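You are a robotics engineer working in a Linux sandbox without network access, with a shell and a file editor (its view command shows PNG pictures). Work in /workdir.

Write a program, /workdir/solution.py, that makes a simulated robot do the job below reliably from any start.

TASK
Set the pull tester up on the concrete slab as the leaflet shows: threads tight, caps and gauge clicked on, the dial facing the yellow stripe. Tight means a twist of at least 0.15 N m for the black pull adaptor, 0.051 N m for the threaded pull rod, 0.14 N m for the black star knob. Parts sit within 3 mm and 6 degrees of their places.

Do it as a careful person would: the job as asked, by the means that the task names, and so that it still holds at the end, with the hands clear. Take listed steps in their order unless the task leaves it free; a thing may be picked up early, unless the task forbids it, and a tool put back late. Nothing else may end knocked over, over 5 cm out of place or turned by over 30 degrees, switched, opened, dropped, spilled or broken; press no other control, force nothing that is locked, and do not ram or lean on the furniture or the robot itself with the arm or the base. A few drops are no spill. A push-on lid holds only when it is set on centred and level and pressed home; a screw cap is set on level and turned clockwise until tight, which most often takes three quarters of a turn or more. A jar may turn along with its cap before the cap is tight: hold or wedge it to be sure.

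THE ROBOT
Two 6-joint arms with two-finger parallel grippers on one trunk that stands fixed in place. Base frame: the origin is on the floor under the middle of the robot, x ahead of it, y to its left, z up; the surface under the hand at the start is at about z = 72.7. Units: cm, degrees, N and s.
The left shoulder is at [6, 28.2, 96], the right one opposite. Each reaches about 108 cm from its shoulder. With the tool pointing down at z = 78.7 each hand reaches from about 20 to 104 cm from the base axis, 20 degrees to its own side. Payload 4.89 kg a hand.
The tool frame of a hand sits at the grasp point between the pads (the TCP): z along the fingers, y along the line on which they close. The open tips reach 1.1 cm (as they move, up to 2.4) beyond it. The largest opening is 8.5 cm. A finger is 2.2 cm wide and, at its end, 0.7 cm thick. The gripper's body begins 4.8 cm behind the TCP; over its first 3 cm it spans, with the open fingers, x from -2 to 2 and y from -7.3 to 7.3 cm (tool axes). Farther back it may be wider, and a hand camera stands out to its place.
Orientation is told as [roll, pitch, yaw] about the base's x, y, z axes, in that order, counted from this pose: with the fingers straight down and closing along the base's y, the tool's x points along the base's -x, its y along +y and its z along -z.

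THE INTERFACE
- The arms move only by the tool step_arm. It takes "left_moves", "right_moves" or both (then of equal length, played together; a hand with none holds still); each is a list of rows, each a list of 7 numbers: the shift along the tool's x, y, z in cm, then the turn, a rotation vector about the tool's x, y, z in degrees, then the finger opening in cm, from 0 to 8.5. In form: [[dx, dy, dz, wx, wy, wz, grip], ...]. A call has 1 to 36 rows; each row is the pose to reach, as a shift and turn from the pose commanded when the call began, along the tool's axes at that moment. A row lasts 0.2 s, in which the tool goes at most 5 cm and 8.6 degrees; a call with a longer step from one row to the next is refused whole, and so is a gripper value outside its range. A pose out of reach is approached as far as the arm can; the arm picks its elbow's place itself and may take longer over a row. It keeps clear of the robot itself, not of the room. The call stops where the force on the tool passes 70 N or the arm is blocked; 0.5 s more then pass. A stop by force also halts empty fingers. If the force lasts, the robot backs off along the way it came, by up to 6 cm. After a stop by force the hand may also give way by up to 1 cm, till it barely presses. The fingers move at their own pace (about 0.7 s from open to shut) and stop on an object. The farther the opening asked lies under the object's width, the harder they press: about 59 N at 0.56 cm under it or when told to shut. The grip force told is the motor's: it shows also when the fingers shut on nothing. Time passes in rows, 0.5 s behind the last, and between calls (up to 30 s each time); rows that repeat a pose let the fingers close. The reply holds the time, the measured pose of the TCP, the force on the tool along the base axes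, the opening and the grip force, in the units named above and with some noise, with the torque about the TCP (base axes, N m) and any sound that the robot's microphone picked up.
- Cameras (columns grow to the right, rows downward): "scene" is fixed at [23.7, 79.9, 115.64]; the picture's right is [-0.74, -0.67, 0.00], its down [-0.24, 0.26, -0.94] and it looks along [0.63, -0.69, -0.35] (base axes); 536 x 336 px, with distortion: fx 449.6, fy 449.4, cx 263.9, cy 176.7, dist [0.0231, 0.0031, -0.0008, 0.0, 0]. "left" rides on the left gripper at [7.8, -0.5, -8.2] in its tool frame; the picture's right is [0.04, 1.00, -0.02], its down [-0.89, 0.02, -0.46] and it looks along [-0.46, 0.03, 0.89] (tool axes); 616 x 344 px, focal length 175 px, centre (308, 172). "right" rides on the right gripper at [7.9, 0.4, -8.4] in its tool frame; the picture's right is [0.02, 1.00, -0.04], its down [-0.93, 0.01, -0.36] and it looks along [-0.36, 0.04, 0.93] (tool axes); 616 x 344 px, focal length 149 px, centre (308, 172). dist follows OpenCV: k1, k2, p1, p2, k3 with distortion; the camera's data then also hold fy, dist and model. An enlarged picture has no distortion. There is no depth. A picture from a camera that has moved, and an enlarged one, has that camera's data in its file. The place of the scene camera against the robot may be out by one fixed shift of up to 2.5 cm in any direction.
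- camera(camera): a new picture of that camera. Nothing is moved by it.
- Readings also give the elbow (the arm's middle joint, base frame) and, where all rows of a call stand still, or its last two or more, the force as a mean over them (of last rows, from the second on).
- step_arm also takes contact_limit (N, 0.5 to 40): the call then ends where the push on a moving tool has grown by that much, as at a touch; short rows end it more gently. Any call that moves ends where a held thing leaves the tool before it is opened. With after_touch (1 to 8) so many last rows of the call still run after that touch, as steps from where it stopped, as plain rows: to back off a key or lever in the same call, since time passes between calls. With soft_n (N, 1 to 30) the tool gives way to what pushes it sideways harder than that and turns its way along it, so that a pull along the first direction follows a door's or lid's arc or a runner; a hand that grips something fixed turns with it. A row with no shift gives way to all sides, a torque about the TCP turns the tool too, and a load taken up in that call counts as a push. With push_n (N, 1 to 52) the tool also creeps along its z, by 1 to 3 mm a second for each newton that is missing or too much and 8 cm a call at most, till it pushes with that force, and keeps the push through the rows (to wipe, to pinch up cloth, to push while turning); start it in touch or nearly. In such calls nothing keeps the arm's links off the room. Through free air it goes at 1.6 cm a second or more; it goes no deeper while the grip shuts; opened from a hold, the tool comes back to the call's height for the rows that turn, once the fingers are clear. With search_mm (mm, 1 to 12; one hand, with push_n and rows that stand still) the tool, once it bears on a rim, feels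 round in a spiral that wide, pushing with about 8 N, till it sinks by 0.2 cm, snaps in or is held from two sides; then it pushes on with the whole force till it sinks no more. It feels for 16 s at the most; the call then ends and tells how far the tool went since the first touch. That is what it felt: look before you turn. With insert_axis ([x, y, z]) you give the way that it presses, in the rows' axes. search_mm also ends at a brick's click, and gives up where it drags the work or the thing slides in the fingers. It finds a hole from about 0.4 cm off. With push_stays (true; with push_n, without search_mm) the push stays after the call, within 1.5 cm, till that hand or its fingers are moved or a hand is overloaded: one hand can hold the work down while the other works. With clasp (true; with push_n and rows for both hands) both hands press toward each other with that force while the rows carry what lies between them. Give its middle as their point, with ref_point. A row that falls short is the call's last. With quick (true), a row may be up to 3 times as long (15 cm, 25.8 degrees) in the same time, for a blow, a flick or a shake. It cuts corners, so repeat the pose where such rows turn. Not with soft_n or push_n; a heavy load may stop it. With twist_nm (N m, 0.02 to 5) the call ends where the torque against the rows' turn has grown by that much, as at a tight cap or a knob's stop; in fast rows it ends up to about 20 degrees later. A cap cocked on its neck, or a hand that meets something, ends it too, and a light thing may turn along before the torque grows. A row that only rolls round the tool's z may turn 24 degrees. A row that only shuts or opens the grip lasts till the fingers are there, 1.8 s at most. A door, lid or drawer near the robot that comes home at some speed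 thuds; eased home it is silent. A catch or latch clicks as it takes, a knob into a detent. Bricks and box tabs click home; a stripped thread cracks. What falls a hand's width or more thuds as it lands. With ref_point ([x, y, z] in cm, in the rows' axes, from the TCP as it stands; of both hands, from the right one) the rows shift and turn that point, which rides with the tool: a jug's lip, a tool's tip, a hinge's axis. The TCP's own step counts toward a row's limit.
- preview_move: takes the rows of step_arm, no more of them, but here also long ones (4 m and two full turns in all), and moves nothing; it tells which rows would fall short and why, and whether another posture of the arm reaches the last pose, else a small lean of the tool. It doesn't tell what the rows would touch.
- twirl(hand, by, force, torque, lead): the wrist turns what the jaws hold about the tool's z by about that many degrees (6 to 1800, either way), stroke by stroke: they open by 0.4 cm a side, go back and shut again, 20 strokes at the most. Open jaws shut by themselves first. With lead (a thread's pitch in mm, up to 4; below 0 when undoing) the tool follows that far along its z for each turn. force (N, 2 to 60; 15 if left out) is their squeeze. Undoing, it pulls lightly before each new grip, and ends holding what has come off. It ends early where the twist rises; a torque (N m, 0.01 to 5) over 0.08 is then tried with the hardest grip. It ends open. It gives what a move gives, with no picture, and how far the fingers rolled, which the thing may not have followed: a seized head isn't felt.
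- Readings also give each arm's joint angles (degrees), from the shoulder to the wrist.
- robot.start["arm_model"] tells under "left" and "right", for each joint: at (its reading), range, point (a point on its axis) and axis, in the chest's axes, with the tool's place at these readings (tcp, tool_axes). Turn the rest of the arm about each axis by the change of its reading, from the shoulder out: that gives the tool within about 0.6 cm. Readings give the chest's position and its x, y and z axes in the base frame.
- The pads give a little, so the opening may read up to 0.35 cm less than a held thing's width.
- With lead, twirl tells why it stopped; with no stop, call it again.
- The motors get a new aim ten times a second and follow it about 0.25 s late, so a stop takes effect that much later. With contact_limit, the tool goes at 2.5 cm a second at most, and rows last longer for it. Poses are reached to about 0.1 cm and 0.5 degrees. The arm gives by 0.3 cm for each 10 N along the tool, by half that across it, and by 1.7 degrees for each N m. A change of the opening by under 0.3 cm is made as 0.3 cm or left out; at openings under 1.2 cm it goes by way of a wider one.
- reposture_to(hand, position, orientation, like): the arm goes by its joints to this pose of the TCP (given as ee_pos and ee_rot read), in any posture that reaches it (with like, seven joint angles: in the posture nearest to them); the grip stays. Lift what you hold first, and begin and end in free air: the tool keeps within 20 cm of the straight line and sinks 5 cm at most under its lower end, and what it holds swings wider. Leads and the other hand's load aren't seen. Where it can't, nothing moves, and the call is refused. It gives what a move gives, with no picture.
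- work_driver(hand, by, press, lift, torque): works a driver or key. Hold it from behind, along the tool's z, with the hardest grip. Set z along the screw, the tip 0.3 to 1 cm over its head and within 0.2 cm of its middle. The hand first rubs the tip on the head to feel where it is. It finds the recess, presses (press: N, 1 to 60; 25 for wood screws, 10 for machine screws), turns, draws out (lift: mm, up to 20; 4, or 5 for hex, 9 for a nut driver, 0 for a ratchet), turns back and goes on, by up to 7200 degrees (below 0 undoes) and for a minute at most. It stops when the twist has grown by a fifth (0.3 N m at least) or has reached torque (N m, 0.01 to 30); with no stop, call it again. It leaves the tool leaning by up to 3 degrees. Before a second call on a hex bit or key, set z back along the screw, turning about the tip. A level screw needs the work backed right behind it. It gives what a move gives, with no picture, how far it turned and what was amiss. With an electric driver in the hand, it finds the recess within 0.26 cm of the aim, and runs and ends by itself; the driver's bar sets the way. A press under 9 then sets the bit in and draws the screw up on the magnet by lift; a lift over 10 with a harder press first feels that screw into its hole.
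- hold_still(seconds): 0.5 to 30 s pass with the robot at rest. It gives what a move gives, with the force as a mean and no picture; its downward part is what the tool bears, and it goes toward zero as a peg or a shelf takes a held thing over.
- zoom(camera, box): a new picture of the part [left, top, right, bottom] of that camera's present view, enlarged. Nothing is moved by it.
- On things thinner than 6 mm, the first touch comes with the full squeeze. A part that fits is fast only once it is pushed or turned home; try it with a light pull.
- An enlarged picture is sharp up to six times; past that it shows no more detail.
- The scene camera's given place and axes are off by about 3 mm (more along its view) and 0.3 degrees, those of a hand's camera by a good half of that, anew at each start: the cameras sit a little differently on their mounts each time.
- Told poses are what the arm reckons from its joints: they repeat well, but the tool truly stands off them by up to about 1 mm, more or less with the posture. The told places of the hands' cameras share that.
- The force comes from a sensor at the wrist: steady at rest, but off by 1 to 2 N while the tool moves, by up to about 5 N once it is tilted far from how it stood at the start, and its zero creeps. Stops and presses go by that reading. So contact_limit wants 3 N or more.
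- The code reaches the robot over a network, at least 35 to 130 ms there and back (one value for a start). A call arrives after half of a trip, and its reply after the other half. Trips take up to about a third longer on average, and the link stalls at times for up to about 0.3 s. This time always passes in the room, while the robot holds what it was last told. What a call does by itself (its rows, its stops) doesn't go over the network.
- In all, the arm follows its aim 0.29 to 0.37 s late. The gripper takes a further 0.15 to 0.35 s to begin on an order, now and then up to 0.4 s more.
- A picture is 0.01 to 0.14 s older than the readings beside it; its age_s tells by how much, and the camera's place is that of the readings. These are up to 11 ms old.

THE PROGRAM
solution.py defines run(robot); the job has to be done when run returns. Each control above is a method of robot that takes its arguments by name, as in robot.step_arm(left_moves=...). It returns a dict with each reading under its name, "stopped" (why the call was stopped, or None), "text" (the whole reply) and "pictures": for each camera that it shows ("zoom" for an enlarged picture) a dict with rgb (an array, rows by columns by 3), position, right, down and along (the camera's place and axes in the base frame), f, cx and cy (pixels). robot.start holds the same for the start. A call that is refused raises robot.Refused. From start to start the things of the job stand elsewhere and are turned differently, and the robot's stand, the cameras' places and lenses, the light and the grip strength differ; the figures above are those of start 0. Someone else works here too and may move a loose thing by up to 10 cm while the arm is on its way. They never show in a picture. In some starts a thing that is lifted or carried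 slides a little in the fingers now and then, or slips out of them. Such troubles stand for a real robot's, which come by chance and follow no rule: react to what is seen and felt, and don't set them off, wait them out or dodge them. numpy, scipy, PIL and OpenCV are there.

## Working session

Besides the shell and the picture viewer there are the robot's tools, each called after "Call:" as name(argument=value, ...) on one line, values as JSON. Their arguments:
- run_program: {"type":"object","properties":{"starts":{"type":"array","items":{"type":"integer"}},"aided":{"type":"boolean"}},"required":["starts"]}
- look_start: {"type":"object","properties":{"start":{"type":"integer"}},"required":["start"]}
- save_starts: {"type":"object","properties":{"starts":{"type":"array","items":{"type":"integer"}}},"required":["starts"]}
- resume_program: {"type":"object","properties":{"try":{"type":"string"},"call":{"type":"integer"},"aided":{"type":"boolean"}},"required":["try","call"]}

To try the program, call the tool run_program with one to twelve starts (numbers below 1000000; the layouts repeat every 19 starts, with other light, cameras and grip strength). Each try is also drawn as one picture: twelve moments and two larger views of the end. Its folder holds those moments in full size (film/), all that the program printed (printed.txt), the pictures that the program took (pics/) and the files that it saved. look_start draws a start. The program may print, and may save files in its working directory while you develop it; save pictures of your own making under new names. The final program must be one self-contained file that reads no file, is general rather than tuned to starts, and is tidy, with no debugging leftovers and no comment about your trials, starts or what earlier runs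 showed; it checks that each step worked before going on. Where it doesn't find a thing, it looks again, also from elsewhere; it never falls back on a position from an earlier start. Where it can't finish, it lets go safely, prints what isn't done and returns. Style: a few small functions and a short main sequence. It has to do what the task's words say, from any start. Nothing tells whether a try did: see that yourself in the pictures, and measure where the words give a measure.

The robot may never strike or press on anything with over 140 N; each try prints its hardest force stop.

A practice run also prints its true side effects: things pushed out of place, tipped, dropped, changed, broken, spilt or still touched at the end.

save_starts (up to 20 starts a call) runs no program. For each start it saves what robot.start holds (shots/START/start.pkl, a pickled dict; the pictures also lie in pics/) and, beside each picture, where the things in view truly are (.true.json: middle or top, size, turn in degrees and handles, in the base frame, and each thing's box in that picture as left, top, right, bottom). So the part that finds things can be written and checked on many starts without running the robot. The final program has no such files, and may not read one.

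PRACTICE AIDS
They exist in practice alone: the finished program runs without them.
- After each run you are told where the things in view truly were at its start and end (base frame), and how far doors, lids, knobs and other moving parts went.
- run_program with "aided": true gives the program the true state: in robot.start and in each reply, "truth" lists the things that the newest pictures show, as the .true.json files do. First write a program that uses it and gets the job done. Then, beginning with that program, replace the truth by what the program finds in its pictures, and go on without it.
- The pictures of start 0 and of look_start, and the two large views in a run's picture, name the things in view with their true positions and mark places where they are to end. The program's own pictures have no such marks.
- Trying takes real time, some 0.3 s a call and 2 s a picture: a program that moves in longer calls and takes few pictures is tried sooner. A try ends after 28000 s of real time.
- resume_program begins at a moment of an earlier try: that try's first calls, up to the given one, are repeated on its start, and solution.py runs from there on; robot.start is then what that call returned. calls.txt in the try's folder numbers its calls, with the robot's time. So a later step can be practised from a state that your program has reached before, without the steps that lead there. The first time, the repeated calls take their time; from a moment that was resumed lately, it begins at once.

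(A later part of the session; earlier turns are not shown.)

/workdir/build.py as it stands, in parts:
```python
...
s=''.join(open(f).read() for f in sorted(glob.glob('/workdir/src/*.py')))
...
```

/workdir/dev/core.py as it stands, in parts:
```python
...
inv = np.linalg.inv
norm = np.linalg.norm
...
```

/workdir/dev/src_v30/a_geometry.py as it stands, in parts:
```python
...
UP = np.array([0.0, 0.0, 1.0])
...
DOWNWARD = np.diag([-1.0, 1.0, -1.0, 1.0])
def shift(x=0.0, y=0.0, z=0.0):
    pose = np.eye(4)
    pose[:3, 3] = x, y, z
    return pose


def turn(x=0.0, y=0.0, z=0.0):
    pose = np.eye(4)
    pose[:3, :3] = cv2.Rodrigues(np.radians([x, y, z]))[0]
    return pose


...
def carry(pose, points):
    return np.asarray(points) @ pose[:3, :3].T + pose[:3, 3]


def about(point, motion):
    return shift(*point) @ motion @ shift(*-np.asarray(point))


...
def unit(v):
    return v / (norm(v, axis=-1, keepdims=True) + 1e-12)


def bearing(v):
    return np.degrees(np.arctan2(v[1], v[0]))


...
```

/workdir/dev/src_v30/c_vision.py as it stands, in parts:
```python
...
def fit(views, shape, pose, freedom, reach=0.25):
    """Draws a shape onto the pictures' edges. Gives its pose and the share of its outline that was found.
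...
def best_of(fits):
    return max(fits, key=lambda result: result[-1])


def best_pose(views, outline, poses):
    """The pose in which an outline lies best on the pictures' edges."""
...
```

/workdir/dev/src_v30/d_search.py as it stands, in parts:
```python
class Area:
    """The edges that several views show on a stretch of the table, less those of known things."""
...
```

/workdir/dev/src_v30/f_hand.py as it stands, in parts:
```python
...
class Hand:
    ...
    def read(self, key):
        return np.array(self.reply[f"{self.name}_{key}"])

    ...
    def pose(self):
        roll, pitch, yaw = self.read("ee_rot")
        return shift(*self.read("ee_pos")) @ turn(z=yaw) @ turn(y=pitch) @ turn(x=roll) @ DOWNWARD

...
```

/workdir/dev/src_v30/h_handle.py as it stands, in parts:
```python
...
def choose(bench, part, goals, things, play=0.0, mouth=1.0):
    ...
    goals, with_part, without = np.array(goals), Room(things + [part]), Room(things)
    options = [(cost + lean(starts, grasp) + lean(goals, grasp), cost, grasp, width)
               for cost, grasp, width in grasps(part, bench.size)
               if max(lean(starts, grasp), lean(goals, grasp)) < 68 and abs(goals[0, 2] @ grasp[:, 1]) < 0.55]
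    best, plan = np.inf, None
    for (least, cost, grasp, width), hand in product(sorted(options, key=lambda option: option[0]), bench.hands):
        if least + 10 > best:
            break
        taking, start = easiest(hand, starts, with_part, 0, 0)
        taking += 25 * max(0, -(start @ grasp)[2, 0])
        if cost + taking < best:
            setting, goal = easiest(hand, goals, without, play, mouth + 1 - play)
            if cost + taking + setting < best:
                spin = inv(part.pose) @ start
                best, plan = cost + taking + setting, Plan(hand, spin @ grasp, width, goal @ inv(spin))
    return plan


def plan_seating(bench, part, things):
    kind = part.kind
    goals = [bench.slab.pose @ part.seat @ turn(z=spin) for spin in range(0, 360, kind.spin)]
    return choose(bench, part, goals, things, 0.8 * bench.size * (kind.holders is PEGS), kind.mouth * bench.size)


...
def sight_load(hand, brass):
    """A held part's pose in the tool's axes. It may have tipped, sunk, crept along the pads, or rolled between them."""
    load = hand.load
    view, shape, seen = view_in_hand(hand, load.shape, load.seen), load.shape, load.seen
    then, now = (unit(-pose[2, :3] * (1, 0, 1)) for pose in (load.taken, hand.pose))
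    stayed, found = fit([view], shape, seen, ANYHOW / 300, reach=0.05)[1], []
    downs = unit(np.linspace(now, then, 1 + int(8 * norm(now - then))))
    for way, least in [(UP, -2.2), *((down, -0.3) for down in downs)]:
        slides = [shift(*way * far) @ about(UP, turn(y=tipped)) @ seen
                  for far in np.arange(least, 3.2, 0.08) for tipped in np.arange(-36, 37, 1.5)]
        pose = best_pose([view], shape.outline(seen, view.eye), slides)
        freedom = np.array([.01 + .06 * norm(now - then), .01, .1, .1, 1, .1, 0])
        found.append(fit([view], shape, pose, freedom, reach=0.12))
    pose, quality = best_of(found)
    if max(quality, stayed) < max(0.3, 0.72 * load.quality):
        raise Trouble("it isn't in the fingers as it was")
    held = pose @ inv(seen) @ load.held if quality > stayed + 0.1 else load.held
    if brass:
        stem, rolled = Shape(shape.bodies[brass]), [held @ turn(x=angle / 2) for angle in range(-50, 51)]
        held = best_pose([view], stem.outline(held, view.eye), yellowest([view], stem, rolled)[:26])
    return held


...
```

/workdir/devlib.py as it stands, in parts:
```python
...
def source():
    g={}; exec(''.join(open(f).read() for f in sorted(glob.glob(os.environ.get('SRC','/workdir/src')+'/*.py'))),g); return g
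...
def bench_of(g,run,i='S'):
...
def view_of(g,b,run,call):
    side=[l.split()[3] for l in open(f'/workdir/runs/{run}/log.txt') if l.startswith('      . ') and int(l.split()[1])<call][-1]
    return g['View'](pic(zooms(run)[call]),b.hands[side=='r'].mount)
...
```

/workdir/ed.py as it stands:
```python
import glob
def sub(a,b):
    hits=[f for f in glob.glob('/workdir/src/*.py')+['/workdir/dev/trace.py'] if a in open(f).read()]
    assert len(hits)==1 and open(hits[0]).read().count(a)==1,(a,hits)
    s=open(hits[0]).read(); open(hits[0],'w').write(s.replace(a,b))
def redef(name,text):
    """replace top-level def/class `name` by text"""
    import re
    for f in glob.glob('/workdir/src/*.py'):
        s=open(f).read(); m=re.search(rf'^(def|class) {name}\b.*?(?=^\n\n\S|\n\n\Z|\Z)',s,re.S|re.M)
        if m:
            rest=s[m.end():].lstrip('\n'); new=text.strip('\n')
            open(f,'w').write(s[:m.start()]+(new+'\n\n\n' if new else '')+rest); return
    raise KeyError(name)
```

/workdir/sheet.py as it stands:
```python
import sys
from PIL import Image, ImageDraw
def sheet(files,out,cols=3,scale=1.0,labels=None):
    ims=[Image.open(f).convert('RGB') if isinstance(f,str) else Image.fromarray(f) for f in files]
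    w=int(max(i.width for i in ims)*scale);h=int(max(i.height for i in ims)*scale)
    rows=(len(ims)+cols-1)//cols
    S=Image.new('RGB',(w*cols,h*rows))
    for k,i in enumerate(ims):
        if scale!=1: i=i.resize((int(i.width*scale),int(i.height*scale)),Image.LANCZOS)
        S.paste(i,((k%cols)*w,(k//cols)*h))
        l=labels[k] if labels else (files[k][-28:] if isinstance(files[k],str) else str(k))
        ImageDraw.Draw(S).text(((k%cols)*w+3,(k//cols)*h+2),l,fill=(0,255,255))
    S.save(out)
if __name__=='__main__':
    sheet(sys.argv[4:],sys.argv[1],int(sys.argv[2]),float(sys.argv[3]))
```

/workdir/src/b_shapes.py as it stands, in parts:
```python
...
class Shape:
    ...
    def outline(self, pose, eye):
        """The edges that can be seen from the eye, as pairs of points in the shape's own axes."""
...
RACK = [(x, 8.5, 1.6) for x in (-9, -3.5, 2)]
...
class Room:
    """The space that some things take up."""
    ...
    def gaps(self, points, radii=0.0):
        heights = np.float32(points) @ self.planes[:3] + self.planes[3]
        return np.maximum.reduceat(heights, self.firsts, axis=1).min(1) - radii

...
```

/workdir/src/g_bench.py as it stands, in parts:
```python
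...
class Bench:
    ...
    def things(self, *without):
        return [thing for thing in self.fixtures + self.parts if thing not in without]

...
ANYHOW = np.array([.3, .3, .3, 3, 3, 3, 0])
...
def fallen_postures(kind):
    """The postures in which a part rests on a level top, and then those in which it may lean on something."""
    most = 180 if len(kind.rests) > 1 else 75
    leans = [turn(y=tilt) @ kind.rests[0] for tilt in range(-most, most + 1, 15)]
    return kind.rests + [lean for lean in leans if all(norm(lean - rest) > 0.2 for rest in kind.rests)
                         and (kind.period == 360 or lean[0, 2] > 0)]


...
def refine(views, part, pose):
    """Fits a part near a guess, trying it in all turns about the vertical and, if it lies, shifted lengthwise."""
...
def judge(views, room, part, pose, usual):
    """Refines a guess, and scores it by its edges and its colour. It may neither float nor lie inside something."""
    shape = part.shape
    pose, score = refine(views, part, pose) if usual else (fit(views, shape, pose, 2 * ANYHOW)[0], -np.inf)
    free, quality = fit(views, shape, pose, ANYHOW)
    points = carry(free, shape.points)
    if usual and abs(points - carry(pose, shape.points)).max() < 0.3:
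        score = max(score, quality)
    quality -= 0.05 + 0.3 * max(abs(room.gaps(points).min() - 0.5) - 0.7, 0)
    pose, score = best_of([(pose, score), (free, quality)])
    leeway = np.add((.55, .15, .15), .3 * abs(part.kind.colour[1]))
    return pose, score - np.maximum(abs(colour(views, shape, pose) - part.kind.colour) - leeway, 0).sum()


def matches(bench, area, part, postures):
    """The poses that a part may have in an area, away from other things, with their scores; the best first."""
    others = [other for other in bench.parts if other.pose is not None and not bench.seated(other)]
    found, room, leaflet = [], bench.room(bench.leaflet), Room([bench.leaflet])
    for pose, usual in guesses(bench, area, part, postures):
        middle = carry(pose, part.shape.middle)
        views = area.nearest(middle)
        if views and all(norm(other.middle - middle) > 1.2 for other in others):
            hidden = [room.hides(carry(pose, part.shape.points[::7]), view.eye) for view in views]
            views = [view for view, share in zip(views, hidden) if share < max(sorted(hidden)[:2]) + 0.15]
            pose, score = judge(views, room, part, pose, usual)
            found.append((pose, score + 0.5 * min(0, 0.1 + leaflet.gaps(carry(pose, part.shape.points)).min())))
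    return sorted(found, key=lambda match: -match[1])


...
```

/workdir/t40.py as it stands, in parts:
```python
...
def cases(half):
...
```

View /workdir/v1.jpg

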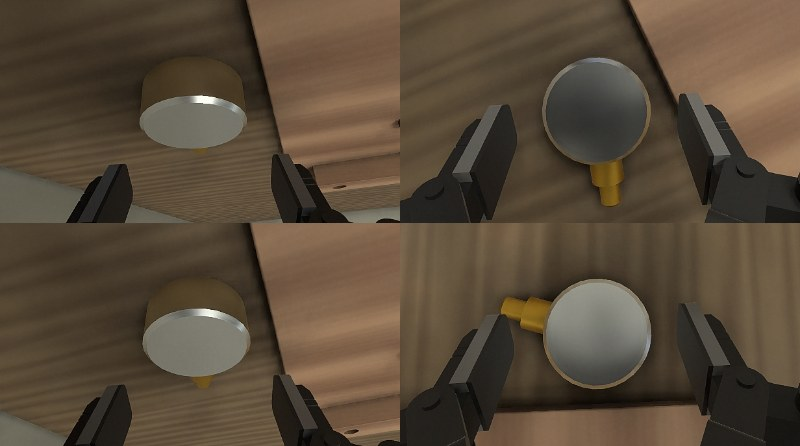

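```bash
cd /workdir && cat t6.py && cat > t43.py <<'E'
from devlib import *
g=source(); globals().update({k:v for k,v in g.items() if k[0]!='_'})
run='030_start44'; b=bench_of(g,run,13); p=b.parts[13]
def ps(P): return f"{P[:3,3]} yaw {bearing(P[:3,0]):.1f} tilt {np.degrees(np.arccos(np.clip(P[2,2],-1,1))):.1f}"
print(ps(p.pose),bearing(p.pose[:3,2]))
for c in (680,684,688,692,696,704):
    v=view_of(g,b,run,c); P,q=refine([v],p,p.pose); print(c,ps(P),bearing(P[:3,2]).round(1),P[2,0].round(1),q,unit(carry(inv(p.pose),v.eye)))
r=plan_seating(b,p,b.things(p)); print(r.hand.name,r.grasp[:3,3],'pick',ps(p.pose@r.grasp@DOWNWARD),'put',ps(r.goal@r.grasp@DOWNWARD),(p.pose@r.grasp)[2,0])
E
python3 t43.py; grep -h "plan_seating.*gauge" runs/02[5-9]*/log.txt runs/030*/log.txt | sed -E 's/.*gauge //; s/pick \[[^]]*\]//; s/put \[[^]]*\]//' | head -70 | cut -c1-110 | sort | uniq | awk 'NR%2'
```

```text
from devlib import *
g=source(); globals().update({k:v for k,v in g.items() if k[0]!='_'})
G=pickle.load(open('gauges.pkl','rb'))
def ps(P): return f"{P[:3,3].round(1)} yaw {bearing(P[:3,0]):.0f} tilt {np.degrees(np.arccos(np.clip(P[2,2],-1,1))):.0f}"
def pl(p,r): return f"{r.hand.name} w{r.width:.1f} pick {ps(p.pose@r.grasp@DOWNWARD)} put {ps(r.goal@r.grasp@DOWNWARD)} y.z {abs(r.grasp[2,1]):.1f}"
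WALLS=pickle.load(open('walls.pkl','rb'))
def layout(s):
    run,F=WALLS[s]; b=bench_of(g,run); b.fixtures=[Thing(Shape(m),p) for m,p in F]; b.slab,_,b.board,b.leaflet,b.wall=b.fixtures
    b.fixtures.append(Thing(Shape(WALL), shift(b.ground[:, 0].max() + 19) @ turn(z=90))); return b
if __name__=='__main__':
  for s in map(int,sys.argv[1:]):
    b=layout(s); t=time.time(); print('--',s,ps(b.slab.pose))
    for p in b.parts:
        if p.pose is None: print('  missing',p.name); continue
        for k in range(3):
            r=plan_seating(b,p,things_at_turn(b,p))
            if r: break
            r=plan_relay(b,p,things_at_turn(b,p))
            if not r: r=plan_relay(b,p,b.things(p)); print('  EARLY')
            if not r: print('  FAIL',p.name,p.middle); break
            print('  relay',p.name,pl(p,r)); p.pose=r.goal
        if r and (k or p.name!='gauge' and (p.pose@r.grasp)[2,2]>-.9): print('  seat',p.name,pl(p,r))
    print('  cpu',round(time.time()-t))
[ 61.983 -42.33   74.776] yaw 169.4 tilt 90.0 169.37665511175203
680 [ 61.984 -42.491  74.776] yaw 169.5 tilt 90.0 169.5 -1.0 0.7010190815077405 [-0.525 -0.05   0.849]
684 [ 61.919 -42.482  74.776] yaw 169.2 tilt 90.0 169.2 -1.0 0.718015015902941 [-0.981 -0.048  0.187]
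688 [ 61.951 -42.499  74.776] yaw 169.4 tilt 90.0 169.4 -1.0 0.6518999273998048 [-0.656 -0.035  0.754]
692 [ 61.902 -42.498  74.776] yaw 169.5 tilt 90.0 169.5 -1.0 0.6050542168925163 [-0.997  0.079  0.017]
696 [ 61.967 -42.512  74.776] yaw 169.4 tilt 90.0 169.4 -1.0 0.6476406976102012 [-0.657 -0.027  0.753]
704 [ 61.983 -42.529  74.776] yaw 169.4 tilt 90.0 169.4 -1.0 0.6564100363995649 [-0.656 -0.034  0.754]
right [-1.929 -0.     0.175] pick [ 61.81  -42.298  76.704] yaw -10.6 tilt 35.0 put [58.702  2.152 96.332] yaw -113.6 tilt 55.0 -0.5735764363510462
None
left grasp [-1.06  0.    0.42]  yaw -149.9 tilt 35.0  yaw -19.7 tilt 55.0
left grasp [-1.07 -0.    0.43]  yaw -150.2 tilt 35.0  yaw -17.2 tilt 55.0
left grasp [-1.15  0.    0.5 ]  yaw -150.0 tilt 35.0  yaw -29.9 tilt 55.0
left grasp [-1.23  0.    0.54]  yaw -149.9 tilt 35.1  yaw -16.0 tilt 55.0
left grasp [-1.46 -0.    0.56]  yaw -60.1 tilt 30.1  yaw 6.1 tilt 60.0
right grasp [-1.11  0.    0.47]  yaw -166.8 tilt 35.0  yaw 23.6 tilt 55.0
right grasp [-1.13  0.    0.48]  yaw 149.9 tilt 35.0  yaw 20.4 tilt 55.0
right grasp [-1.19  0.    0.55]  yaw 76.3 tilt 35.0  yaw 6.8 tilt 55.0
right grasp [-1.24  0.    0.55]  yaw -119.8 tilt 35.1  yaw 36.7 tilt 55.0
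right grasp [-1.24  0.    0.55]  yaw 99.5 tilt 35.0  yaw 36.4 tilt 55.0
right grasp [-1.24 -0.    0.55]  yaw 97.7 tilt 35.0  yaw 36.4 tilt 55.0
right grasp [-1.27  0.    0.57]  yaw 106.1 tilt 35.0  yaw 28.4 tilt 55.0
right grasp [-1.28 -0.    0.59]  yaw -164.9 tilt 35.0  yaw 26.8 tilt 55.0
right grasp [-1.35  0.    0.66]  yaw 75.9 tilt 35.0  yaw 8.2 tilt 55.0
right grasp [-1.37  0.    0.67]  yaw 7.2 tilt 35.0  yaw 28.4 tilt 55.0
right grasp [-1.39  0.    0.7 ]  yaw -60.0 tilt 35.1  yaw 22.4 tilt 55.0
right grasp [-1.39 -0.    0.69]  yaw -145.9 tilt 35.0  yaw 35.1 tilt 55.0
right grasp [-1.39 -0.    0.7 ]  yaw -2.6 tilt 35.0  yaw 137.8 tilt 55.0
right grasp [-1.4  0.   0.7]  yaw 3.4 tilt 35.0  yaw 25.9 tilt 55.0
right grasp [-1.47  0.   -0.41]  yaw -10.8 tilt 25.0  yaw -113.6 tilt 65.0
right grasp [-1.47 -0.   -0.41]  yaw -10.7 tilt 25.0  yaw -113.6 tilt 65.0
right grasp [-1.56 -0.    0.41]  yaw -16.3 tilt 25.0  yaw 36.4 tilt 65.0
right grasp [-1.93 -0.    0.18]  yaw -10.6 tilt 35.0  yaw -113.6 tilt 55.0
```

```bash
cd /workdir && python3 - <<'E'
from ed import *
sub("taking += 25 * max(0, -(start @ grasp)[2, 0])","taking += (90 if part.kind.brass else 25) * max(0, -(start @ grasp)[2, 0])")
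sub("""    if brass:
        stem, rolled""","""    if brass and unit(carry(inv(held), view.eye))[2] < 0.8:
        stem, rolled""")
E
python3 t43.py | tail -1
cat > t44.py <<'E'
import sys; sys.argv=['','x','0']+sys.argv[1:]
from t40 import *
for k,b,p,V,Z,pt,true in cases(0):
    known=[b.slab,b.board]+[o for o in b.parts if o.pose is not None]; r=p.shape.radius+2; F=fallen_postures(p.kind)
    A=Area(Z or V,true+.3,r,40/r,known); L=Room([b.leaflet]); print(k,p.name,true)
    for P,q in matches(b,A,p,F)[:6]:
        print('  q %.2f d %.2f tilt %.0f leaflet gap %.2f'%(q,norm(carry(P,p.shape.middle)-true),np.degrees(np.arccos(np.clip(P[2,2],-1,1))),L.gaps(carry(P,p.shape.points)).min()))
E
python3 t44.py 8 88 21 122
```

```text
right [-1.985 -0.    -0.167] pick [ 62.147 -42.361  76.761] yaw -10.6 tilt 25.0 put [58.679  2.1   95.989] yaw -113.6 tilt 65.0 -0.4226182617406994
8 load cell [66.9  9.8 74. ]
  q 0.13 d 2.25 tilt 43 leaflet gap 0.47
  q -0.28 d 0.15 tilt 0 leaflet gap -1.74
  q -0.28 d 0.15 tilt 0 leaflet gap -1.74
  q -0.28 d 0.15 tilt 0 leaflet gap -1.74
  q -0.28 d 0.15 tilt 0 leaflet gap -1.74
  q -0.33 d 0.15 tilt 180 leaflet gap -1.73
21 load cell [72.4 13.2 82. ]
  q 0.31 d 0.10 tilt 27 leaflet gap 12.96
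  q 0.30 d 0.11 tilt 27 leaflet gap 12.96
  q 0.28 d 0.75 tilt 180 leaflet gap 12.55
  q 0.26 d 0.78 tilt 0 leaflet gap 12.55
  q 0.23 d 0.63 tilt 90 leaflet gap 13.21
  q 0.23 d 0.71 tilt 0 leaflet gap 12.75
88 gauge [82.3  5.9 74.5]
  q 0.09 d 1.52 tilt 16 leaflet gap 0.44
  q -0.04 d 1.92 tilt 28 leaflet gap -0.39
  q -0.28 d 1.72 tilt 128 leaflet gap -0.99
  q -0.33 d 1.79 tilt 37 leaflet gap -0.88
  q -0.34 d 1.63 tilt 128 leaflet gap -1.12
  q -0.36 d 1.38 tilt 145 leaflet gap -1.28
122 load cell [70.  31.  73.9]
  q 0.64 d 1.27 tilt 0 leaflet gap 5.59
  q 0.64 d 1.27 tilt 0 leaflet gap 5.59
  q 0.64 d 1.27 tilt 0 leaflet gap 5.59
  q 0.64 d 1.27 tilt 0 leaflet gap 5.59
  q 0.60 d 1.26 tilt 1 leaflet gap 5.56
  q 0.59 d 1.28 tilt 0 leaflet gap 5.59
```

```bash
cd /workdir && python3 - <<'E'
from ed import *
sub("taking += (90 if part.kind.brass else 25) * max(0, -(start @ grasp)[2, 0])","taking += 25 * max(0, -(start @ grasp)[2, 0])")
sub("""    if brass and unit(carry(inv(held), view.eye))[2] < 0.8:
""","""    if brass:
""")
sub("""            break
        taking, start =""","""            break
        if part.kind.brass and unit(carry(grasp, hand.lens.eye))[2] > 0.75:
            continue  # the gauge would hide its own stem from the camera
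        taking, start =""")
sub("score + 0.5 * min(0, 0.1 + leaflet.gaps(carry(pose, part.shape.points)).min())))","score - 0.5 * np.mean(leaflet.gaps(carry(pose, part.shape.points)) < 0)))")
E
python3 t43.py 2>&1| tail -1
cat >> t43.py <<'E'
E
sed -i 's/^r=plan_seating.*$/for k in range(3):\n    r=plan_seating(b,p,b.things(p)); ok=bool(r); r=r or plan_relay(b,p,b.things(p)); print(ok,r.hand.name,r.grasp[:3,3],"pick",ps(p.pose@r.grasp@DOWNWARD),"put",ps(r.goal@r.grasp@DOWNWARD),(p.pose@r.grasp)[2,0]); p.pose=r.goal\n    if ok: break/' t43.py; python3 t43.py | tail -3
python3 t44.py 8 88 128 129
```

```text
AttributeError: 'NoneType' object has no attribute 'hand'
704 [ 61.983 -42.529  74.776] yaw 169.4 tilt 90.0 169.4 -1.0 0.6564100363995649 [-0.656 -0.034  0.754]
False right [-1.052 -0.     0.   ] pick [ 61.983 -42.33   75.827] yaw -45.6 tilt 0.0 put [47.388 -5.06  75.835] yaw 25.0 tilt 0.0 -1.1073743504691412e-17
True right [-1.238  0.     0.546] pick [47.115 -5.533 76.021] yaw -120.0 tilt 35.0 put [58.478  3.184 96.703] yaw 36.4 tilt 55.0 0.5735764363510462
8 load cell [66.9  9.8 74. ]
  q 0.45 d 0.15 tilt 0 leaflet gap -1.74
  q 0.45 d 0.15 tilt 0 leaflet gap -1.74
  q 0.45 d 0.15 tilt 0 leaflet gap -1.74
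  q 0.45 d 0.15 tilt 0 leaflet gap -1.74
  q 0.41 d 0.18 tilt 1 leaflet gap -1.75
  q 0.40 d 0.15 tilt 180 leaflet gap -1.73
88 gauge [82.3  5.9 74.5]
  q 0.17 d 1.38 tilt 145 leaflet gap -1.28
  q 0.15 d 1.36 tilt 147 leaflet gap -1.44
  q 0.14 d 1.70 tilt 62 leaflet gap -1.46
  q 0.12 d 1.45 tilt 164 leaflet gap -1.30
  q 0.12 d 1.72 tilt 128 leaflet gap -0.99
  q 0.12 d 1.79 tilt 65 leaflet gap -1.49
128 leg [ 55.4 -22.7  74.8]
  q 0.33 d 0.18 tilt 90 leaflet gap 14.95
  q 0.28 d 0.77 tilt 90 leaflet gap 15.35
  q 0.25 d 3.18 tilt 132 leaflet gap 15.16
  q 0.19 d 4.19 tilt 147 leaflet gap 15.18
  q 0.19 d 2.73 tilt 90 leaflet gap 12.57
  q 0.19 d 2.76 tilt 91 leaflet gap 12.61
129 pull rod [45.5 11.6 80. ]
  q 0.25 d 1.14 tilt 92 leaflet gap 10.84
  q 0.24 d 6.25 tilt 92 leaflet gap 19.76
  q 0.20 d 1.04 tilt 92 leaflet gap 12.69
  q 0.20 d 1.80 tilt 89 leaflet gap 10.27
  q 0.20 d 7.29 tilt 16 leaflet gap 18.72
  q 0.19 d 6.58 tilt 0 leaflet gap 18.36
```

```bash
cd /workdir && cp -r src dev/src_v31 && python3 build.py && rm -rf dev/exp && cp -r src dev/exp && python3 - <<'E'
f='/workdir/dev/exp/g_bench.py'; s=open(f).read()
a="""    free, quality = fit(views, shape, pose, ANYHOW)
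"""
b="""    free, quality = fit(views, shape, pose, ANYHOW)
    if part.kind.holders is RACK:
        slides = [shift(*np.cross(UP, free[:3, 2]) * aside) @ free @ about(shape.middle, turn(x=flip)) @ shift(z=along)
                  for flip, aside, along in product((0, 180), np.linspace(-.6, .6, 9), np.linspace(-2, 2, 33))]
        slid = best_pose(views, shape.outline(free, free[:3, 3] + 99 * UP), slides)
        free, quality = best_of([(free, quality), fit(views, shape, slid, ANYHOW)])
"""
assert a in s; open(f,'w').write(s.replace(a,b))
E
(python3 t40.py v31 0; SRC=/workdir/dev/exp python3 t40.py exp 0) >/tmp/b0.txt 2>&1 &
(python3 t40.py v31 1; SRC=/workdir/dev/exp python3 t40.py exp 1; python3 t6.py $(seq 0 18) > /tmp/t6.txt) >/tmp/b1.txt 2>&1 &
sleep 1; echo started
```

```text
started
```

Call:
run_program(starts=[44,57,58,59,60,61,62,63,64,65])

```text
start 44: the program ran to its end; ended at 1699 s after 797 calls; force stops 0; side effects: none; picture: runs/031_start44/film.png
truly, at the start (base frame, cm): tester foot plate middle [48.4, 28.0, 74.3], turned 62.0 degrees; red tester bridge middle [61.3, 33.8, 74.8], turned -77.0 degrees; blue load cell middle [77.3, 23.4, 75.2], turned -89.0 degrees; tester leg middle [75.6, -25.8, 80.4], turned 5.0 degrees; bearing washer middle [65.8, -15.5, 75.8], turned 107.0 degrees; tester leg middle [74.9, -19.9, 80.4], turned 92.0 degrees; bearing washer middle [66.6, -22.4, 75.8], turned -100.0 degrees; brass ball cage middle [67.4, -29.4, 75.8], turned 101.0 degrees; black pull adaptor middle [52.0, -38.5, 75.4], turned 19.0 degrees; threaded pull rod middle [74.3, -14.1, 81.9], turned 100.0 degrees; black star knob middle [57.5, -23.5, 76.4], turned -134.0 degrees; load gauge middle [63.1, -42.7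, 74.9], turned -101.0 degrees; black leg cap middle [53.3, -1.6, 74.6], turned -164.0 degrees; black leg cap middle [46.9, -11.2, 74.6], turned -129.0 degrees; tester parts board middle [66.3, -24.6, 75.1], turned -84.0 degrees; concrete test slab middle [66.1, 4.5, 77.7], turned -84.0 degrees
truly, at the end (base frame, cm): tester foot plate middle [65.9, 4.2, 80.7], turned -84.0 degrees; red tester bridge middle [65.9, 4.2, 88.7], turned -85.0 degrees; blue load cell middle [63.2, 3.9, 90.8], turned -85.0 degrees; tester leg middle [66.6, -3.1, 85.2], turned 57.0 degrees; bearing washer middle [66.0, 4.2, 93.7], turned 64.0 degrees; tester leg middle [65.2, 11.4, 85.2], turned 174.0 degrees; bearing washer middle [66.0, 4.2, 92.6], turned -85.0 degrees; brass ball cage middle [66.0, 4.2, 93.2], turned 125.0 degrees; black pull adaptor middle [66.0, 4.2, 81.8], turned 154.0 degrees; threaded pull rod middle [66.0, 4.2, 88.9], turned 110.0 degrees; black star knob middle [66.0, 4.2, 95.7], turned 150.0 degrees; load gauge middle [59.4, 3.6, 94.9], turned -84.0 degrees; black leg cap middle [66.6, -3.1, 90.2], turned -123.0 degrees; black leg cap middle [65.2, 11.4, 90.2], turned -101.0 degrees

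start 57: the program ran to its end; ended at 1706 s after 753 calls; force stops 0; side effects: none; picture: runs/031_start57/film.png
truly, at the start (base frame, cm): tester foot plate middle [68.5, 33.5, 73.3], turned 132.0 degrees; red tester bridge middle [84.7, 42.2, 73.8], turned 170.0 degrees; blue load cell middle [88.2, 28.5, 74.1], turned 166.0 degrees; tester leg middle [92.0, -13.8, 79.1], turned 112.0 degrees; bearing washer middle [83.6, -20.7, 74.7], turned -93.0 degrees; tester leg middle [91.9, -19.4, 79.1], turned 110.0 degrees; bearing washer middle [83.4, -27.4, 74.7], turned 95.0 degrees; brass ball cage middle [83.8, -14.0, 74.7], turned -89.0 degrees; black pull adaptor middle [97.6, -6.1, 74.3], turned 5.0 degrees; threaded pull rod middle [91.7, -25.1, 80.6], turned 53.0 degrees; black star knob middle [71.4, -33.2, 75.3], turned -92.0 degrees; load gauge middle [105.1, -11.6, 73.8], turned 20.0 degrees; black leg cap middle [65.3, -9.6, 73.6], turned 97.0 degrees; black leg cap middle [105.5, 6.6, 73.6], turned -83.0 degrees; concrete test slab middle [85.1, 8.4, 76.6], turned -84.0 degrees
truly, at the end (base frame, cm): tester foot plate middle [85.1, 8.4, 79.5], turned 96.0 degrees; red tester bridge middle [85.1, 8.3, 87.1], turned 95.0 degrees; blue load cell middle [82.5, 8.1, 89.1], turned -84.0 degrees; tester leg middle [85.7, 1.4, 83.8], turned 137.0 degrees; bearing washer middle [85.1, 8.3, 90.8], turned -78.0 degrees; tester leg middle [84.4, 15.3, 83.8], turned 141.0 degrees; bearing washer middle [85.1, 8.4, 91.9], turned 113.0 degrees; brass ball cage middle [85.1, 8.4, 91.3], turned -87.0 degrees; black pull adaptor middle [85.1, 8.4, 80.5], turned -109.0 degrees; threaded pull rod middle [85.1, 8.4, 87.3], turned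 156.0 degrees; black star knob middle [85.1, 8.4, 93.8], turned -51.0 degrees; load gauge middle [78.8, 7.8, 93.0], turned -85.0 degrees; black leg cap middle [84.4, 15.3, 88.5], turned 89.0 degrees; black leg cap middle [85.7, 1.4, 88.5], turned 43.0 degrees

start 58: the program did not end by itself; ended at 144 s after 113 calls; force stops 0; side effects: none; picture: runs/031_start58/film.png
truly, at the start (base frame, cm): tester foot plate middle [40.7, 12.5, 73.2], turned -99.0 degrees; red tester bridge middle [52.5, 25.9, 73.7], turned -101.0 degrees; blue load cell middle [61.8, 11.7, 74.0], turned -161.0 degrees; tester leg middle [59.9, -27.7, 78.7], turned 24.0 degrees; bearing washer middle [52.6, -30.0, 74.5], turned -76.0 degrees; tester leg middle [61.2, -32.8, 78.7], turned -52.0 degrees; bearing washer middle [54.1, -36.0, 74.5], turned 94.0 degrees; brass ball cage middle [55.7, -42.0, 74.6], turned -60.0 degrees; black pull adaptor middle [79.3, -12.2, 74.2], turned 80.0 degrees; threaded pull rod middle [62.5, -37.9, 80.0], turned -76.0 degrees; black star knob middle [38.7, -46.0, 74.2], turned 154.0 degrees; load gauge middle [46.7, -34.7, 74.6], turned 97.0 degrees; black leg cap middle [42.3, -7.6, 73.5], turned 17.0 degrees; black leg cap middle [75.8, -27.7, 73.5], turned 135.0 degrees; pull tester leaflet middle [78.1, 13.2, 85.1], turned -88.0 degrees; tester parts board middle [54.1, -38.0, 73.9], turned -76.0 degrees
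truly, at the end (base frame, cm): tester foot plate middle [40.7, 12.5, 73.2], turned -99.0 degrees; red tester bridge middle [52.5, 25.9, 73.7], turned -101.0 degrees; blue load cell middle [61.8, 11.7, 74.0], turned -161.0 degrees; tester leg middle [59.9, -27.7, 78.7], turned 24.0 degrees; bearing washer middle [52.6, -30.0, 74.5], turned -76.0 degrees; tester leg middle [61.2, -32.8, 78.7], turned -52.0 degrees; bearing washer middle [54.1, -36.0, 74.5], turned 94.0 degrees; brass ball cage middle [55.7, -42.0, 74.6], turned -60.0 degrees; black pull adaptor middle [79.3, -12.2, 74.2], turned 80.0 degrees; threaded pull rod middle [62.5, -37.9, 80.0], turned -76.0 degrees; black star knob middle [38.7, -46.0, 74.2], turned 154.0 degrees; load gauge middle [46.7, -34.7, 74.6], turned 97.0 degrees; black leg cap middle [42.3, -7.6, 73.5], turned 17.0 degrees; black leg cap middle [75.8, -27.7, 73.5], turned 135.0 degrees; concrete test slab middle [57.7, -8.4, 76.3], turned -61.0 degrees; tester parts board middle [54.1, -38.0, 73.9], turned -76.0 degrees

start 59: the program ran to its end; ended at 1610 s after 773 calls; force stops 0; side effects: none; picture: runs/031_start59/film.png
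truly, at the start (base frame, cm): tester foot plate middle [52.1, 45.7, 73.6], turned -109.0 degrees; red tester bridge middle [67.7, 37.9, 74.1], turned 71.0 degrees; blue load cell middle [77.0, 28.5, 74.5], turned 50.0 degrees; tester leg middle [74.5, -11.7, 79.8], turned 67.0 degrees; bearing washer middle [65.7, -19.0, 75.1], turned 104.0 degrees; tester leg middle [74.3, -17.6, 79.8], turned 172.0 degrees; bearing washer middle [65.5, -26.0, 75.1], turned 89.0 degrees; brass ball cage middle [65.9, -12.0, 75.1], turned -108.0 degrees; black pull adaptor middle [85.4, 18.5, 74.7], turned 22.0 degrees; threaded pull rod middle [74.2, -23.5, 81.3], turned 48.0 degrees; black star knob middle [54.3, -40.2, 74.7], turned -145.0 degrees; load gauge middle [69.9, -40.1, 74.2], turned -61.0 degrees; black leg cap middle [47.6, -24.5, 73.9], turned 123.0 degrees; black leg cap middle [57.2, -16.5, 74.9], turned -173.0 degrees; concrete test slab middle [67.4, 10.8, 77.1], turned -65.0 degrees; tester parts board middle [65.1, -21.1, 74.4], turned -92.0 degrees
truly, at the end (base frame, cm): tester foot plate middle [67.4, 10.7, 80.1], turned 115.0 degrees; red tester bridge middle [67.4, 10.7, 88.1], turned -65.0 degrees; blue load cell middle [64.9, 9.6, 90.2], turned -65.0 degrees; tester leg middle [70.5, 4.1, 84.6], turned 78.0 degrees; bearing washer middle [67.4, 10.8, 93.2], turned 127.0 degrees; tester leg middle [64.3, 17.4, 84.6], turned -150.0 degrees; bearing washer middle [67.4, 10.8, 92.0], turned 110.0 degrees; brass ball cage middle [67.4, 10.8, 92.6], turned -95.0 degrees; black pull adaptor middle [67.4, 10.8, 81.2], turned -91.0 degrees; threaded pull rod middle [67.4, 10.8, 88.3], turned 85.0 degrees; black star knob middle [67.4, 10.8, 95.1],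 turned 43.0 degrees; load gauge middle [61.4, 7.9, 94.4], turned -65.0 degrees; black leg cap middle [64.3, 17.4, 89.6], turned -177.0 degrees; black leg cap middle [70.5, 4.1, 89.6], turned -153.0 degrees

start 60: the program ran to its end; ended at 1699 s after 738 calls; force stops 0; side effects: none; picture: runs/031_start60/film.png
truly, at the start (base frame, cm): tester foot plate middle [45.8, 26.5, 73.1], turned -93.0 degrees; red tester bridge middle [61.8, 41.0, 73.5], turned 144.0 degrees; blue load cell middle [64.0, 30.7, 73.9], turned -127.0 degrees; tester leg middle [67.3, -18.9, 78.4], turned -106.0 degrees; bearing washer middle [60.0, -17.2, 74.4], turned 69.0 degrees; tester leg middle [65.9, -23.8, 78.4], turned -106.0 degrees; bearing washer middle [56.6, -28.9, 74.4], turned -106.0 degrees; brass ball cage middle [58.3, -23.1, 74.4], turned 64.0 degrees; black pull adaptor middle [77.0, 0.7, 74.0], turned 160.0 degrees; threaded pull rod middle [64.5, -28.8, 79.7], turned -129.0 degrees; black star knob middle [45.3, -22.3, 74.0], turned -47.0 degrees; load gauge middle [79.1, -16.0, 73.6], turned -46.0 degrees; black leg cap middle [48.9, 0.5, 73.3], turned 85.0 degrees; black leg cap middle [40.7, -2.2, 73.3], turned 15.0 degrees; tester parts board middle [57.3, -24.7, 73.8], turned -106.0 degrees; pull tester leaflet middle [93.0, 18.8, 86.5], turned -91.0 degrees
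truly, at the end (base frame, cm): tester foot plate middle [59.5, 8.1, 78.7], turned 125.0 degrees; red tester bridge middle [59.5, 8.2, 85.7], turned 125.0 degrees; blue load cell middle [57.5, 6.8, 87.5], turned -55.0 degrees; tester leg middle [55.9, 13.3, 82.7], turned -59.0 degrees; bearing washer middle [59.4, 8.1, 89.1], turned 89.0 degrees; tester leg middle [63.1, 2.9, 82.7], turned -123.0 degrees; bearing washer middle [59.4, 8.1, 90.1], turned -71.0 degrees; brass ball cage middle [59.4, 8.1, 89.6], turned 109.0 degrees; black pull adaptor middle [59.4, 8.1, 79.7], turned -67.0 degrees; threaded pull rod middle [59.4, 8.1, 85.9], turned 173.0 degrees; black star knob middle [59.4, 8.1, 91.8], turned 116.0 degrees; load gauge middle [54.7, 4.9, 91.1], turned -55.0 degrees; black leg cap middle [55.9, 13.3, 87.0], turned 56.0 degrees; black leg cap middle [63.1, 2.9, 87.0], turned 30.0 degrees; tester parts board middle [57.3, -24.7, 73.8], turned -106.0 degrees

start 61: the program ran to its end; ended at 1329 s after 645 calls; force stops 0; side effects: none; picture: runs/031_start61/film.png
truly, at the start (base frame, cm): tester foot plate middle [48.3, 31.7, 74.0], turned -85.0 degrees; red tester bridge middle [69.1, 31.6, 74.5], turned 129.0 degrees; blue load cell middle [80.9, 28.1, 74.8], turned 179.0 degrees; tester leg middle [69.7, -16.4, 80.0], turned -11.0 degrees; bearing washer middle [63.6, -25.8, 75.4], turned 103.0 degrees; tester leg middle [71.3, -21.9, 80.0], turned 117.0 degrees; bearing washer middle [65.5, -32.3, 75.4], turned -71.0 degrees; brass ball cage middle [61.8, -19.2, 75.5], turned 103.0 degrees; black pull adaptor middle [48.2, 4.1, 75.1], turned -133.0 degrees; threaded pull rod middle [72.9, -27.5, 81.4], turned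 -65.0 degrees; black star knob middle [50.0, -14.5, 75.1], turned -76.0 degrees; load gauge middle [97.4, -12.8, 74.5], turned -104.0 degrees; black leg cap middle [96.2, -18.7, 74.3], turned 173.0 degrees; black leg cap middle [51.6, -7.4, 74.3], turned 48.0 degrees; tester parts board middle [63.7, -27.9, 74.8], turned -74.0 degrees; concrete test slab middle [65.0, 5.7, 77.4], turned -80.0 degrees
truly, at the end (base frame, cm): tester foot plate middle [64.9, 5.6, 80.3], turned -79.0 degrees; red tester bridge middle [65.0, 5.7, 88.1], turned 101.0 degrees; blue load cell middle [62.4, 5.1, 90.1], turned -79.0 degrees; tester leg middle [63.7, 12.7, 84.7], turned -11.0 degrees; bearing washer middle [65.0, 5.7, 91.9], turned 130.0 degrees; tester leg middle [66.3, -1.3, 84.7], turned 164.0 degrees; bearing washer middle [65.0, 5.7, 93.0], turned -43.0 degrees; brass ball cage middle [65.0, 5.7, 92.4], turned 130.0 degrees; black pull adaptor middle [65.0, 5.7, 81.4], turned -63.0 degrees; threaded pull rod middle [65.0, 5.7, 88.3], turned -111.0 degrees; black star knob middle [65.0, 5.7, 95.0], turned 26.0 degrees; load gauge middle [58.7, 4.4, 94.2], turned -80.0 degrees; black leg cap middle [66.3, -1.3, 89.6], turned 173.0 degrees; black leg cap middle [63.7, 12.7, 89.6], turned 67.0 degrees

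start 62: the program ran to its end; ended at 1491 s after 720 calls; force stops 0; side effects: none; picture: runs/031_start62/film.png
truly, at the start (base frame, cm): tester foot plate middle [53.4, 34.7, 73.7], turned -116.0 degrees; red tester bridge middle [64.4, 36.8, 74.1], turned -90.0 degrees; blue load cell middle [76.9, 25.0, 74.4], turned -55.0 degrees; tester leg middle [77.2, -11.8, 79.0], turned 77.0 degrees; bearing washer middle [70.2, -18.8, 75.0], turned -76.0 degrees; tester leg middle [77.9, -22.1, 79.0], turned -3.0 degrees; bearing washer middle [70.6, -24.7, 75.0], turned 116.0 degrees; brass ball cage middle [69.8, -12.8, 75.0], turned 76.0 degrees; black pull adaptor middle [88.0, -32.1, 74.6], turned -24.0 degrees; threaded pull rod middle [77.6, -16.9, 80.3], turned -54.0 degrees; black star knob middle [61.1, -37.7, 74.6], turned -80.0 degrees; load gauge middle [71.8, -36.7, 74.2], turned 50.0 degrees; black leg cap middle [82.9, -12.1, 73.9], turned 141.0 degrees; black leg cap middle [55.9, 6.8, 73.9], turned -155.0 degrees; concrete test slab middle [69.2, 9.2, 76.7], turned -112.0 degrees; tester parts board middle [69.9, -20.7, 74.4], turned -86.0 degrees
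truly, at the end (base frame, cm): tester foot plate middle [69.1, 8.9, 79.3], turned -111.0 degrees; red tester bridge middle [69.1, 8.9, 86.2], turned -111.0 degrees; blue load cell middle [66.8, 9.9, 88.0], turned -113.0 degrees; tester leg middle [71.4, 14.7, 83.2], turned 81.0 degrees; bearing washer middle [69.1, 8.9, 89.5], turned -63.0 degrees; tester leg middle [66.8, 3.0, 83.2], turned 21.0 degrees; bearing washer middle [69.1, 8.9, 90.5], turned 132.0 degrees; brass ball cage middle [69.1, 8.9, 90.0], turned 97.0 degrees; black pull adaptor middle [69.1, 8.9, 80.2], turned -176.0 degrees; threaded pull rod middle [69.1, 8.9, 86.4], turned -93.0 degrees; black star knob middle [69.1, 8.9, 92.3], turned 133.0 degrees; load gauge middle [63.7, 11.1, 91.6], turned -111.0 degrees; black leg cap middle [71.4, 14.7, 87.5], turned 166.0 degrees; black leg cap middle [66.8, 3.0, 87.5], turned -110.0 degrees

start 63: the program ran to its end; ended at 1670 s after 778 calls; force stops 0; side effects: none; picture: runs/031_start63/film.png
truly, at the start (base frame, cm): tester foot plate middle [48.4, 27.9, 74.3], turned 62.0 degrees; red tester bridge middle [61.3, 33.8, 74.8], turned -77.0 degrees; blue load cell middle [77.3, 23.4, 75.2], turned -89.0 degrees; tester leg middle [75.6, -25.8, 80.4], turned 5.0 degrees; bearing washer middle [65.8, -15.5, 75.8], turned 107.0 degrees; tester leg middle [74.9, -19.9, 80.4], turned 92.0 degrees; bearing washer middle [66.6, -22.5, 75.8], turned -100.0 degrees; brass ball cage middle [67.4, -29.4, 75.8], turned 101.0 degrees; black pull adaptor middle [51.9, -38.6, 75.4], turned 19.0 degrees; threaded pull rod middle [74.3, -14.1, 81.9], turned 100.0 degrees; black star knob middle [57.5, -23.5, 76.4], turned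 -135.0 degrees; load gauge middle [63.1, -42.8, 74.9], turned -101.0 degrees; black leg cap middle [53.3, -1.6, 74.6], turned -164.0 degrees; black leg cap middle [46.9, -11.3, 74.6], turned -129.0 degrees; tester parts board middle [66.3, -24.7, 75.1], turned -84.0 degrees; concrete test slab middle [66.1, 4.5, 77.7], turned -84.0 degrees
truly, at the end (base frame, cm): tester foot plate middle [66.1, 4.5, 80.7], turned -84.0 degrees; red tester bridge middle [66.2, 4.5, 88.7], turned -84.0 degrees; blue load cell middle [63.4, 4.2, 90.8], turned -84.0 degrees; tester leg middle [66.9, -2.7, 85.2], turned 53.0 degrees; bearing washer middle [66.1, 4.5, 93.7], turned 77.0 degrees; tester leg middle [65.3, 11.7, 85.2], turned 159.0 degrees; bearing washer middle [66.1, 4.5, 92.6], turned -82.0 degrees; brass ball cage middle [66.1, 4.5, 93.2], turned 128.0 degrees; black pull adaptor middle [66.1, 4.5, 81.8], turned -175.0 degrees; threaded pull rod middle [66.1, 4.5, 88.9], turned 119.0 degrees; black star knob middle [66.1, 4.5, 95.7], turned 173.0 degrees; load gauge middle [59.6, 3.8, 94.9], turned -84.0 degrees; black leg cap middle [66.9, -2.7, 90.2], turned -125.0 degrees; black leg cap middle [65.3, 11.7, 90.2], turned -98.0 degrees

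start 64: the program ran to its end; ended at 1446 s after 697 calls; force stops 0; side effects: none; picture: runs/031_start64/film.png
truly, at the start (base frame, cm): tester foot plate middle [43.0, 30.6, 73.1], turned -120.0 degrees; red tester bridge middle [56.0, 37.4, 73.5], turned -107.0 degrees; blue load cell middle [69.9, 30.9, 73.9], turned -114.0 degrees; tester leg middle [69.4, -14.3, 78.8], turned 126.0 degrees; bearing washer middle [61.1, -21.1, 74.4], turned 106.0 degrees; tester leg middle [69.1, -25.4, 78.8], turned 116.0 degrees; bearing washer middle [60.9, -27.7, 74.4], turned 106.0 degrees; brass ball cage middle [61.3, -14.6, 74.5], turned 96.0 degrees; black pull adaptor middle [46.5, 14.2, 74.1], turned 68.0 degrees; threaded pull rod middle [69.2, -19.9, 80.2], turned 48.0 degrees; black star knob middle [57.6, -39.2, 74.1], turned -50.0 degrees; load gauge middle [44.0, -28.1, 73.6], turned -110.0 degrees; black leg cap middle [42.3, -9.6, 73.3], turned 150.0 degrees; black leg cap middle [43.6, -14.9, 73.3], turned 72.0 degrees; concrete test slab middle [63.4, 7.2, 76.3], turned -75.0 degrees; tester parts board middle [60.6, -23.1, 73.8], turned -92.0 degrees
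truly, at the end (base frame, cm): tester foot plate middle [62.9, 6.9, 79.1], turned 104.0 degrees; red tester bridge middle [62.9, 6.8, 86.6], turned 104.0 degrees; blue load cell middle [60.3, 6.2, 88.6], turned -76.0 degrees; tester leg middle [64.6, 0.2, 83.4], turned 172.0 degrees; bearing washer middle [62.9, 6.8, 90.3], turned 128.0 degrees; tester leg middle [61.2, 13.5, 83.4], turned 171.0 degrees; bearing washer middle [62.9, 6.8, 91.4], turned 133.0 degrees; brass ball cage middle [62.9, 6.8, 90.8], turned 103.0 degrees; black pull adaptor middle [62.9, 6.8, 80.2], turned 118.0 degrees; threaded pull rod middle [62.9, 6.8, 86.8], turned 72.0 degrees; black star knob middle [62.9, 6.8, 93.2], turned -94.0 degrees; load gauge middle [56.8, 5.3, 92.5], turned -76.0 degrees; black leg cap middle [61.2, 13.5, 88.1], turned -178.0 degrees; black leg cap middle [64.6, 0.2, 88.1], turned 112.0 degrees; tester parts board middle [60.6, -23.2, 73.8], turned -92.0 degrees

start 65: the program ran to its end; ended at 1523 s after 715 calls; force stops 0; side effects: none; picture: runs/031_start65/film.png
truly, at the start (base frame, cm): tester foot plate middle [59.1, 19.7, 73.6], turned 108.0 degrees; red tester bridge middle [75.9, 27.7, 74.1], turned -135.0 degrees; blue load cell middle [91.2, 16.1, 74.4], turned 165.0 degrees; tester leg middle [94.1, -24.1, 79.1], turned 147.0 degrees; bearing washer middle [86.4, -25.2, 74.9], turned -91.0 degrees; tester leg middle [94.5, -29.4, 79.1], turned -126.0 degrees; bearing washer middle [87.4, -37.8, 74.9], turned -75.0 degrees; brass ball cage middle [86.9, -31.5, 75.0], turned -92.0 degrees; black pull adaptor middle [60.8, 7.5, 74.6], turned -85.0 degrees; threaded pull rod middle [95.0, -34.7, 80.5], turned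 -11.0 degrees; black star knob middle [67.0, -23.9, 74.6], turned 88.0 degrees; load gauge middle [79.0, -45.8, 75.0], turned 165.0 degrees; black leg cap middle [81.7, -37.9, 74.7], turned -72.0 degrees; black leg cap middle [87.9, -12.0, 73.9], turned 22.0 degrees; concrete test slab middle [71.6, 0.0, 76.7], turned -126.0 degrees; tester parts board middle [86.6, -33.5, 74.3], turned -85.0 degrees
truly, at the end (base frame, cm): tester foot plate middle [71.6, 0.1, 79.4], turned -126.0 degrees; red tester bridge middle [71.6, 0.1, 86.7], turned -127.0 degrees; blue load cell middle [69.6, 1.5, 88.5], turned -126.0 degrees; tester leg middle [75.5, 5.4, 83.5], turned -170.0 degrees; bearing washer middle [71.6, 0.1, 90.1], turned -70.0 degrees; tester leg middle [67.7, -5.2, 83.5], turned -101.0 degrees; bearing washer middle [71.5, 0.1, 91.2], turned -53.0 degrees; brass ball cage middle [71.5, 0.1, 90.7], turned -53.0 degrees; black pull adaptor middle [71.5, 0.0, 80.4], turned -138.0 degrees; threaded pull rod middle [71.5, 0.0, 86.9], turned 155.0 degrees; black star knob middle [71.5, 0.0, 93.0], turned 103.0 degrees; load gauge middle [66.8, 3.6, 92.3], turned -126.0 degrees; black leg cap middle [75.5, 5.4, 88.0], turned -55.0 degrees; black leg cap middle [67.7, -5.2, 88.0], turned 36.0 degrees
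```

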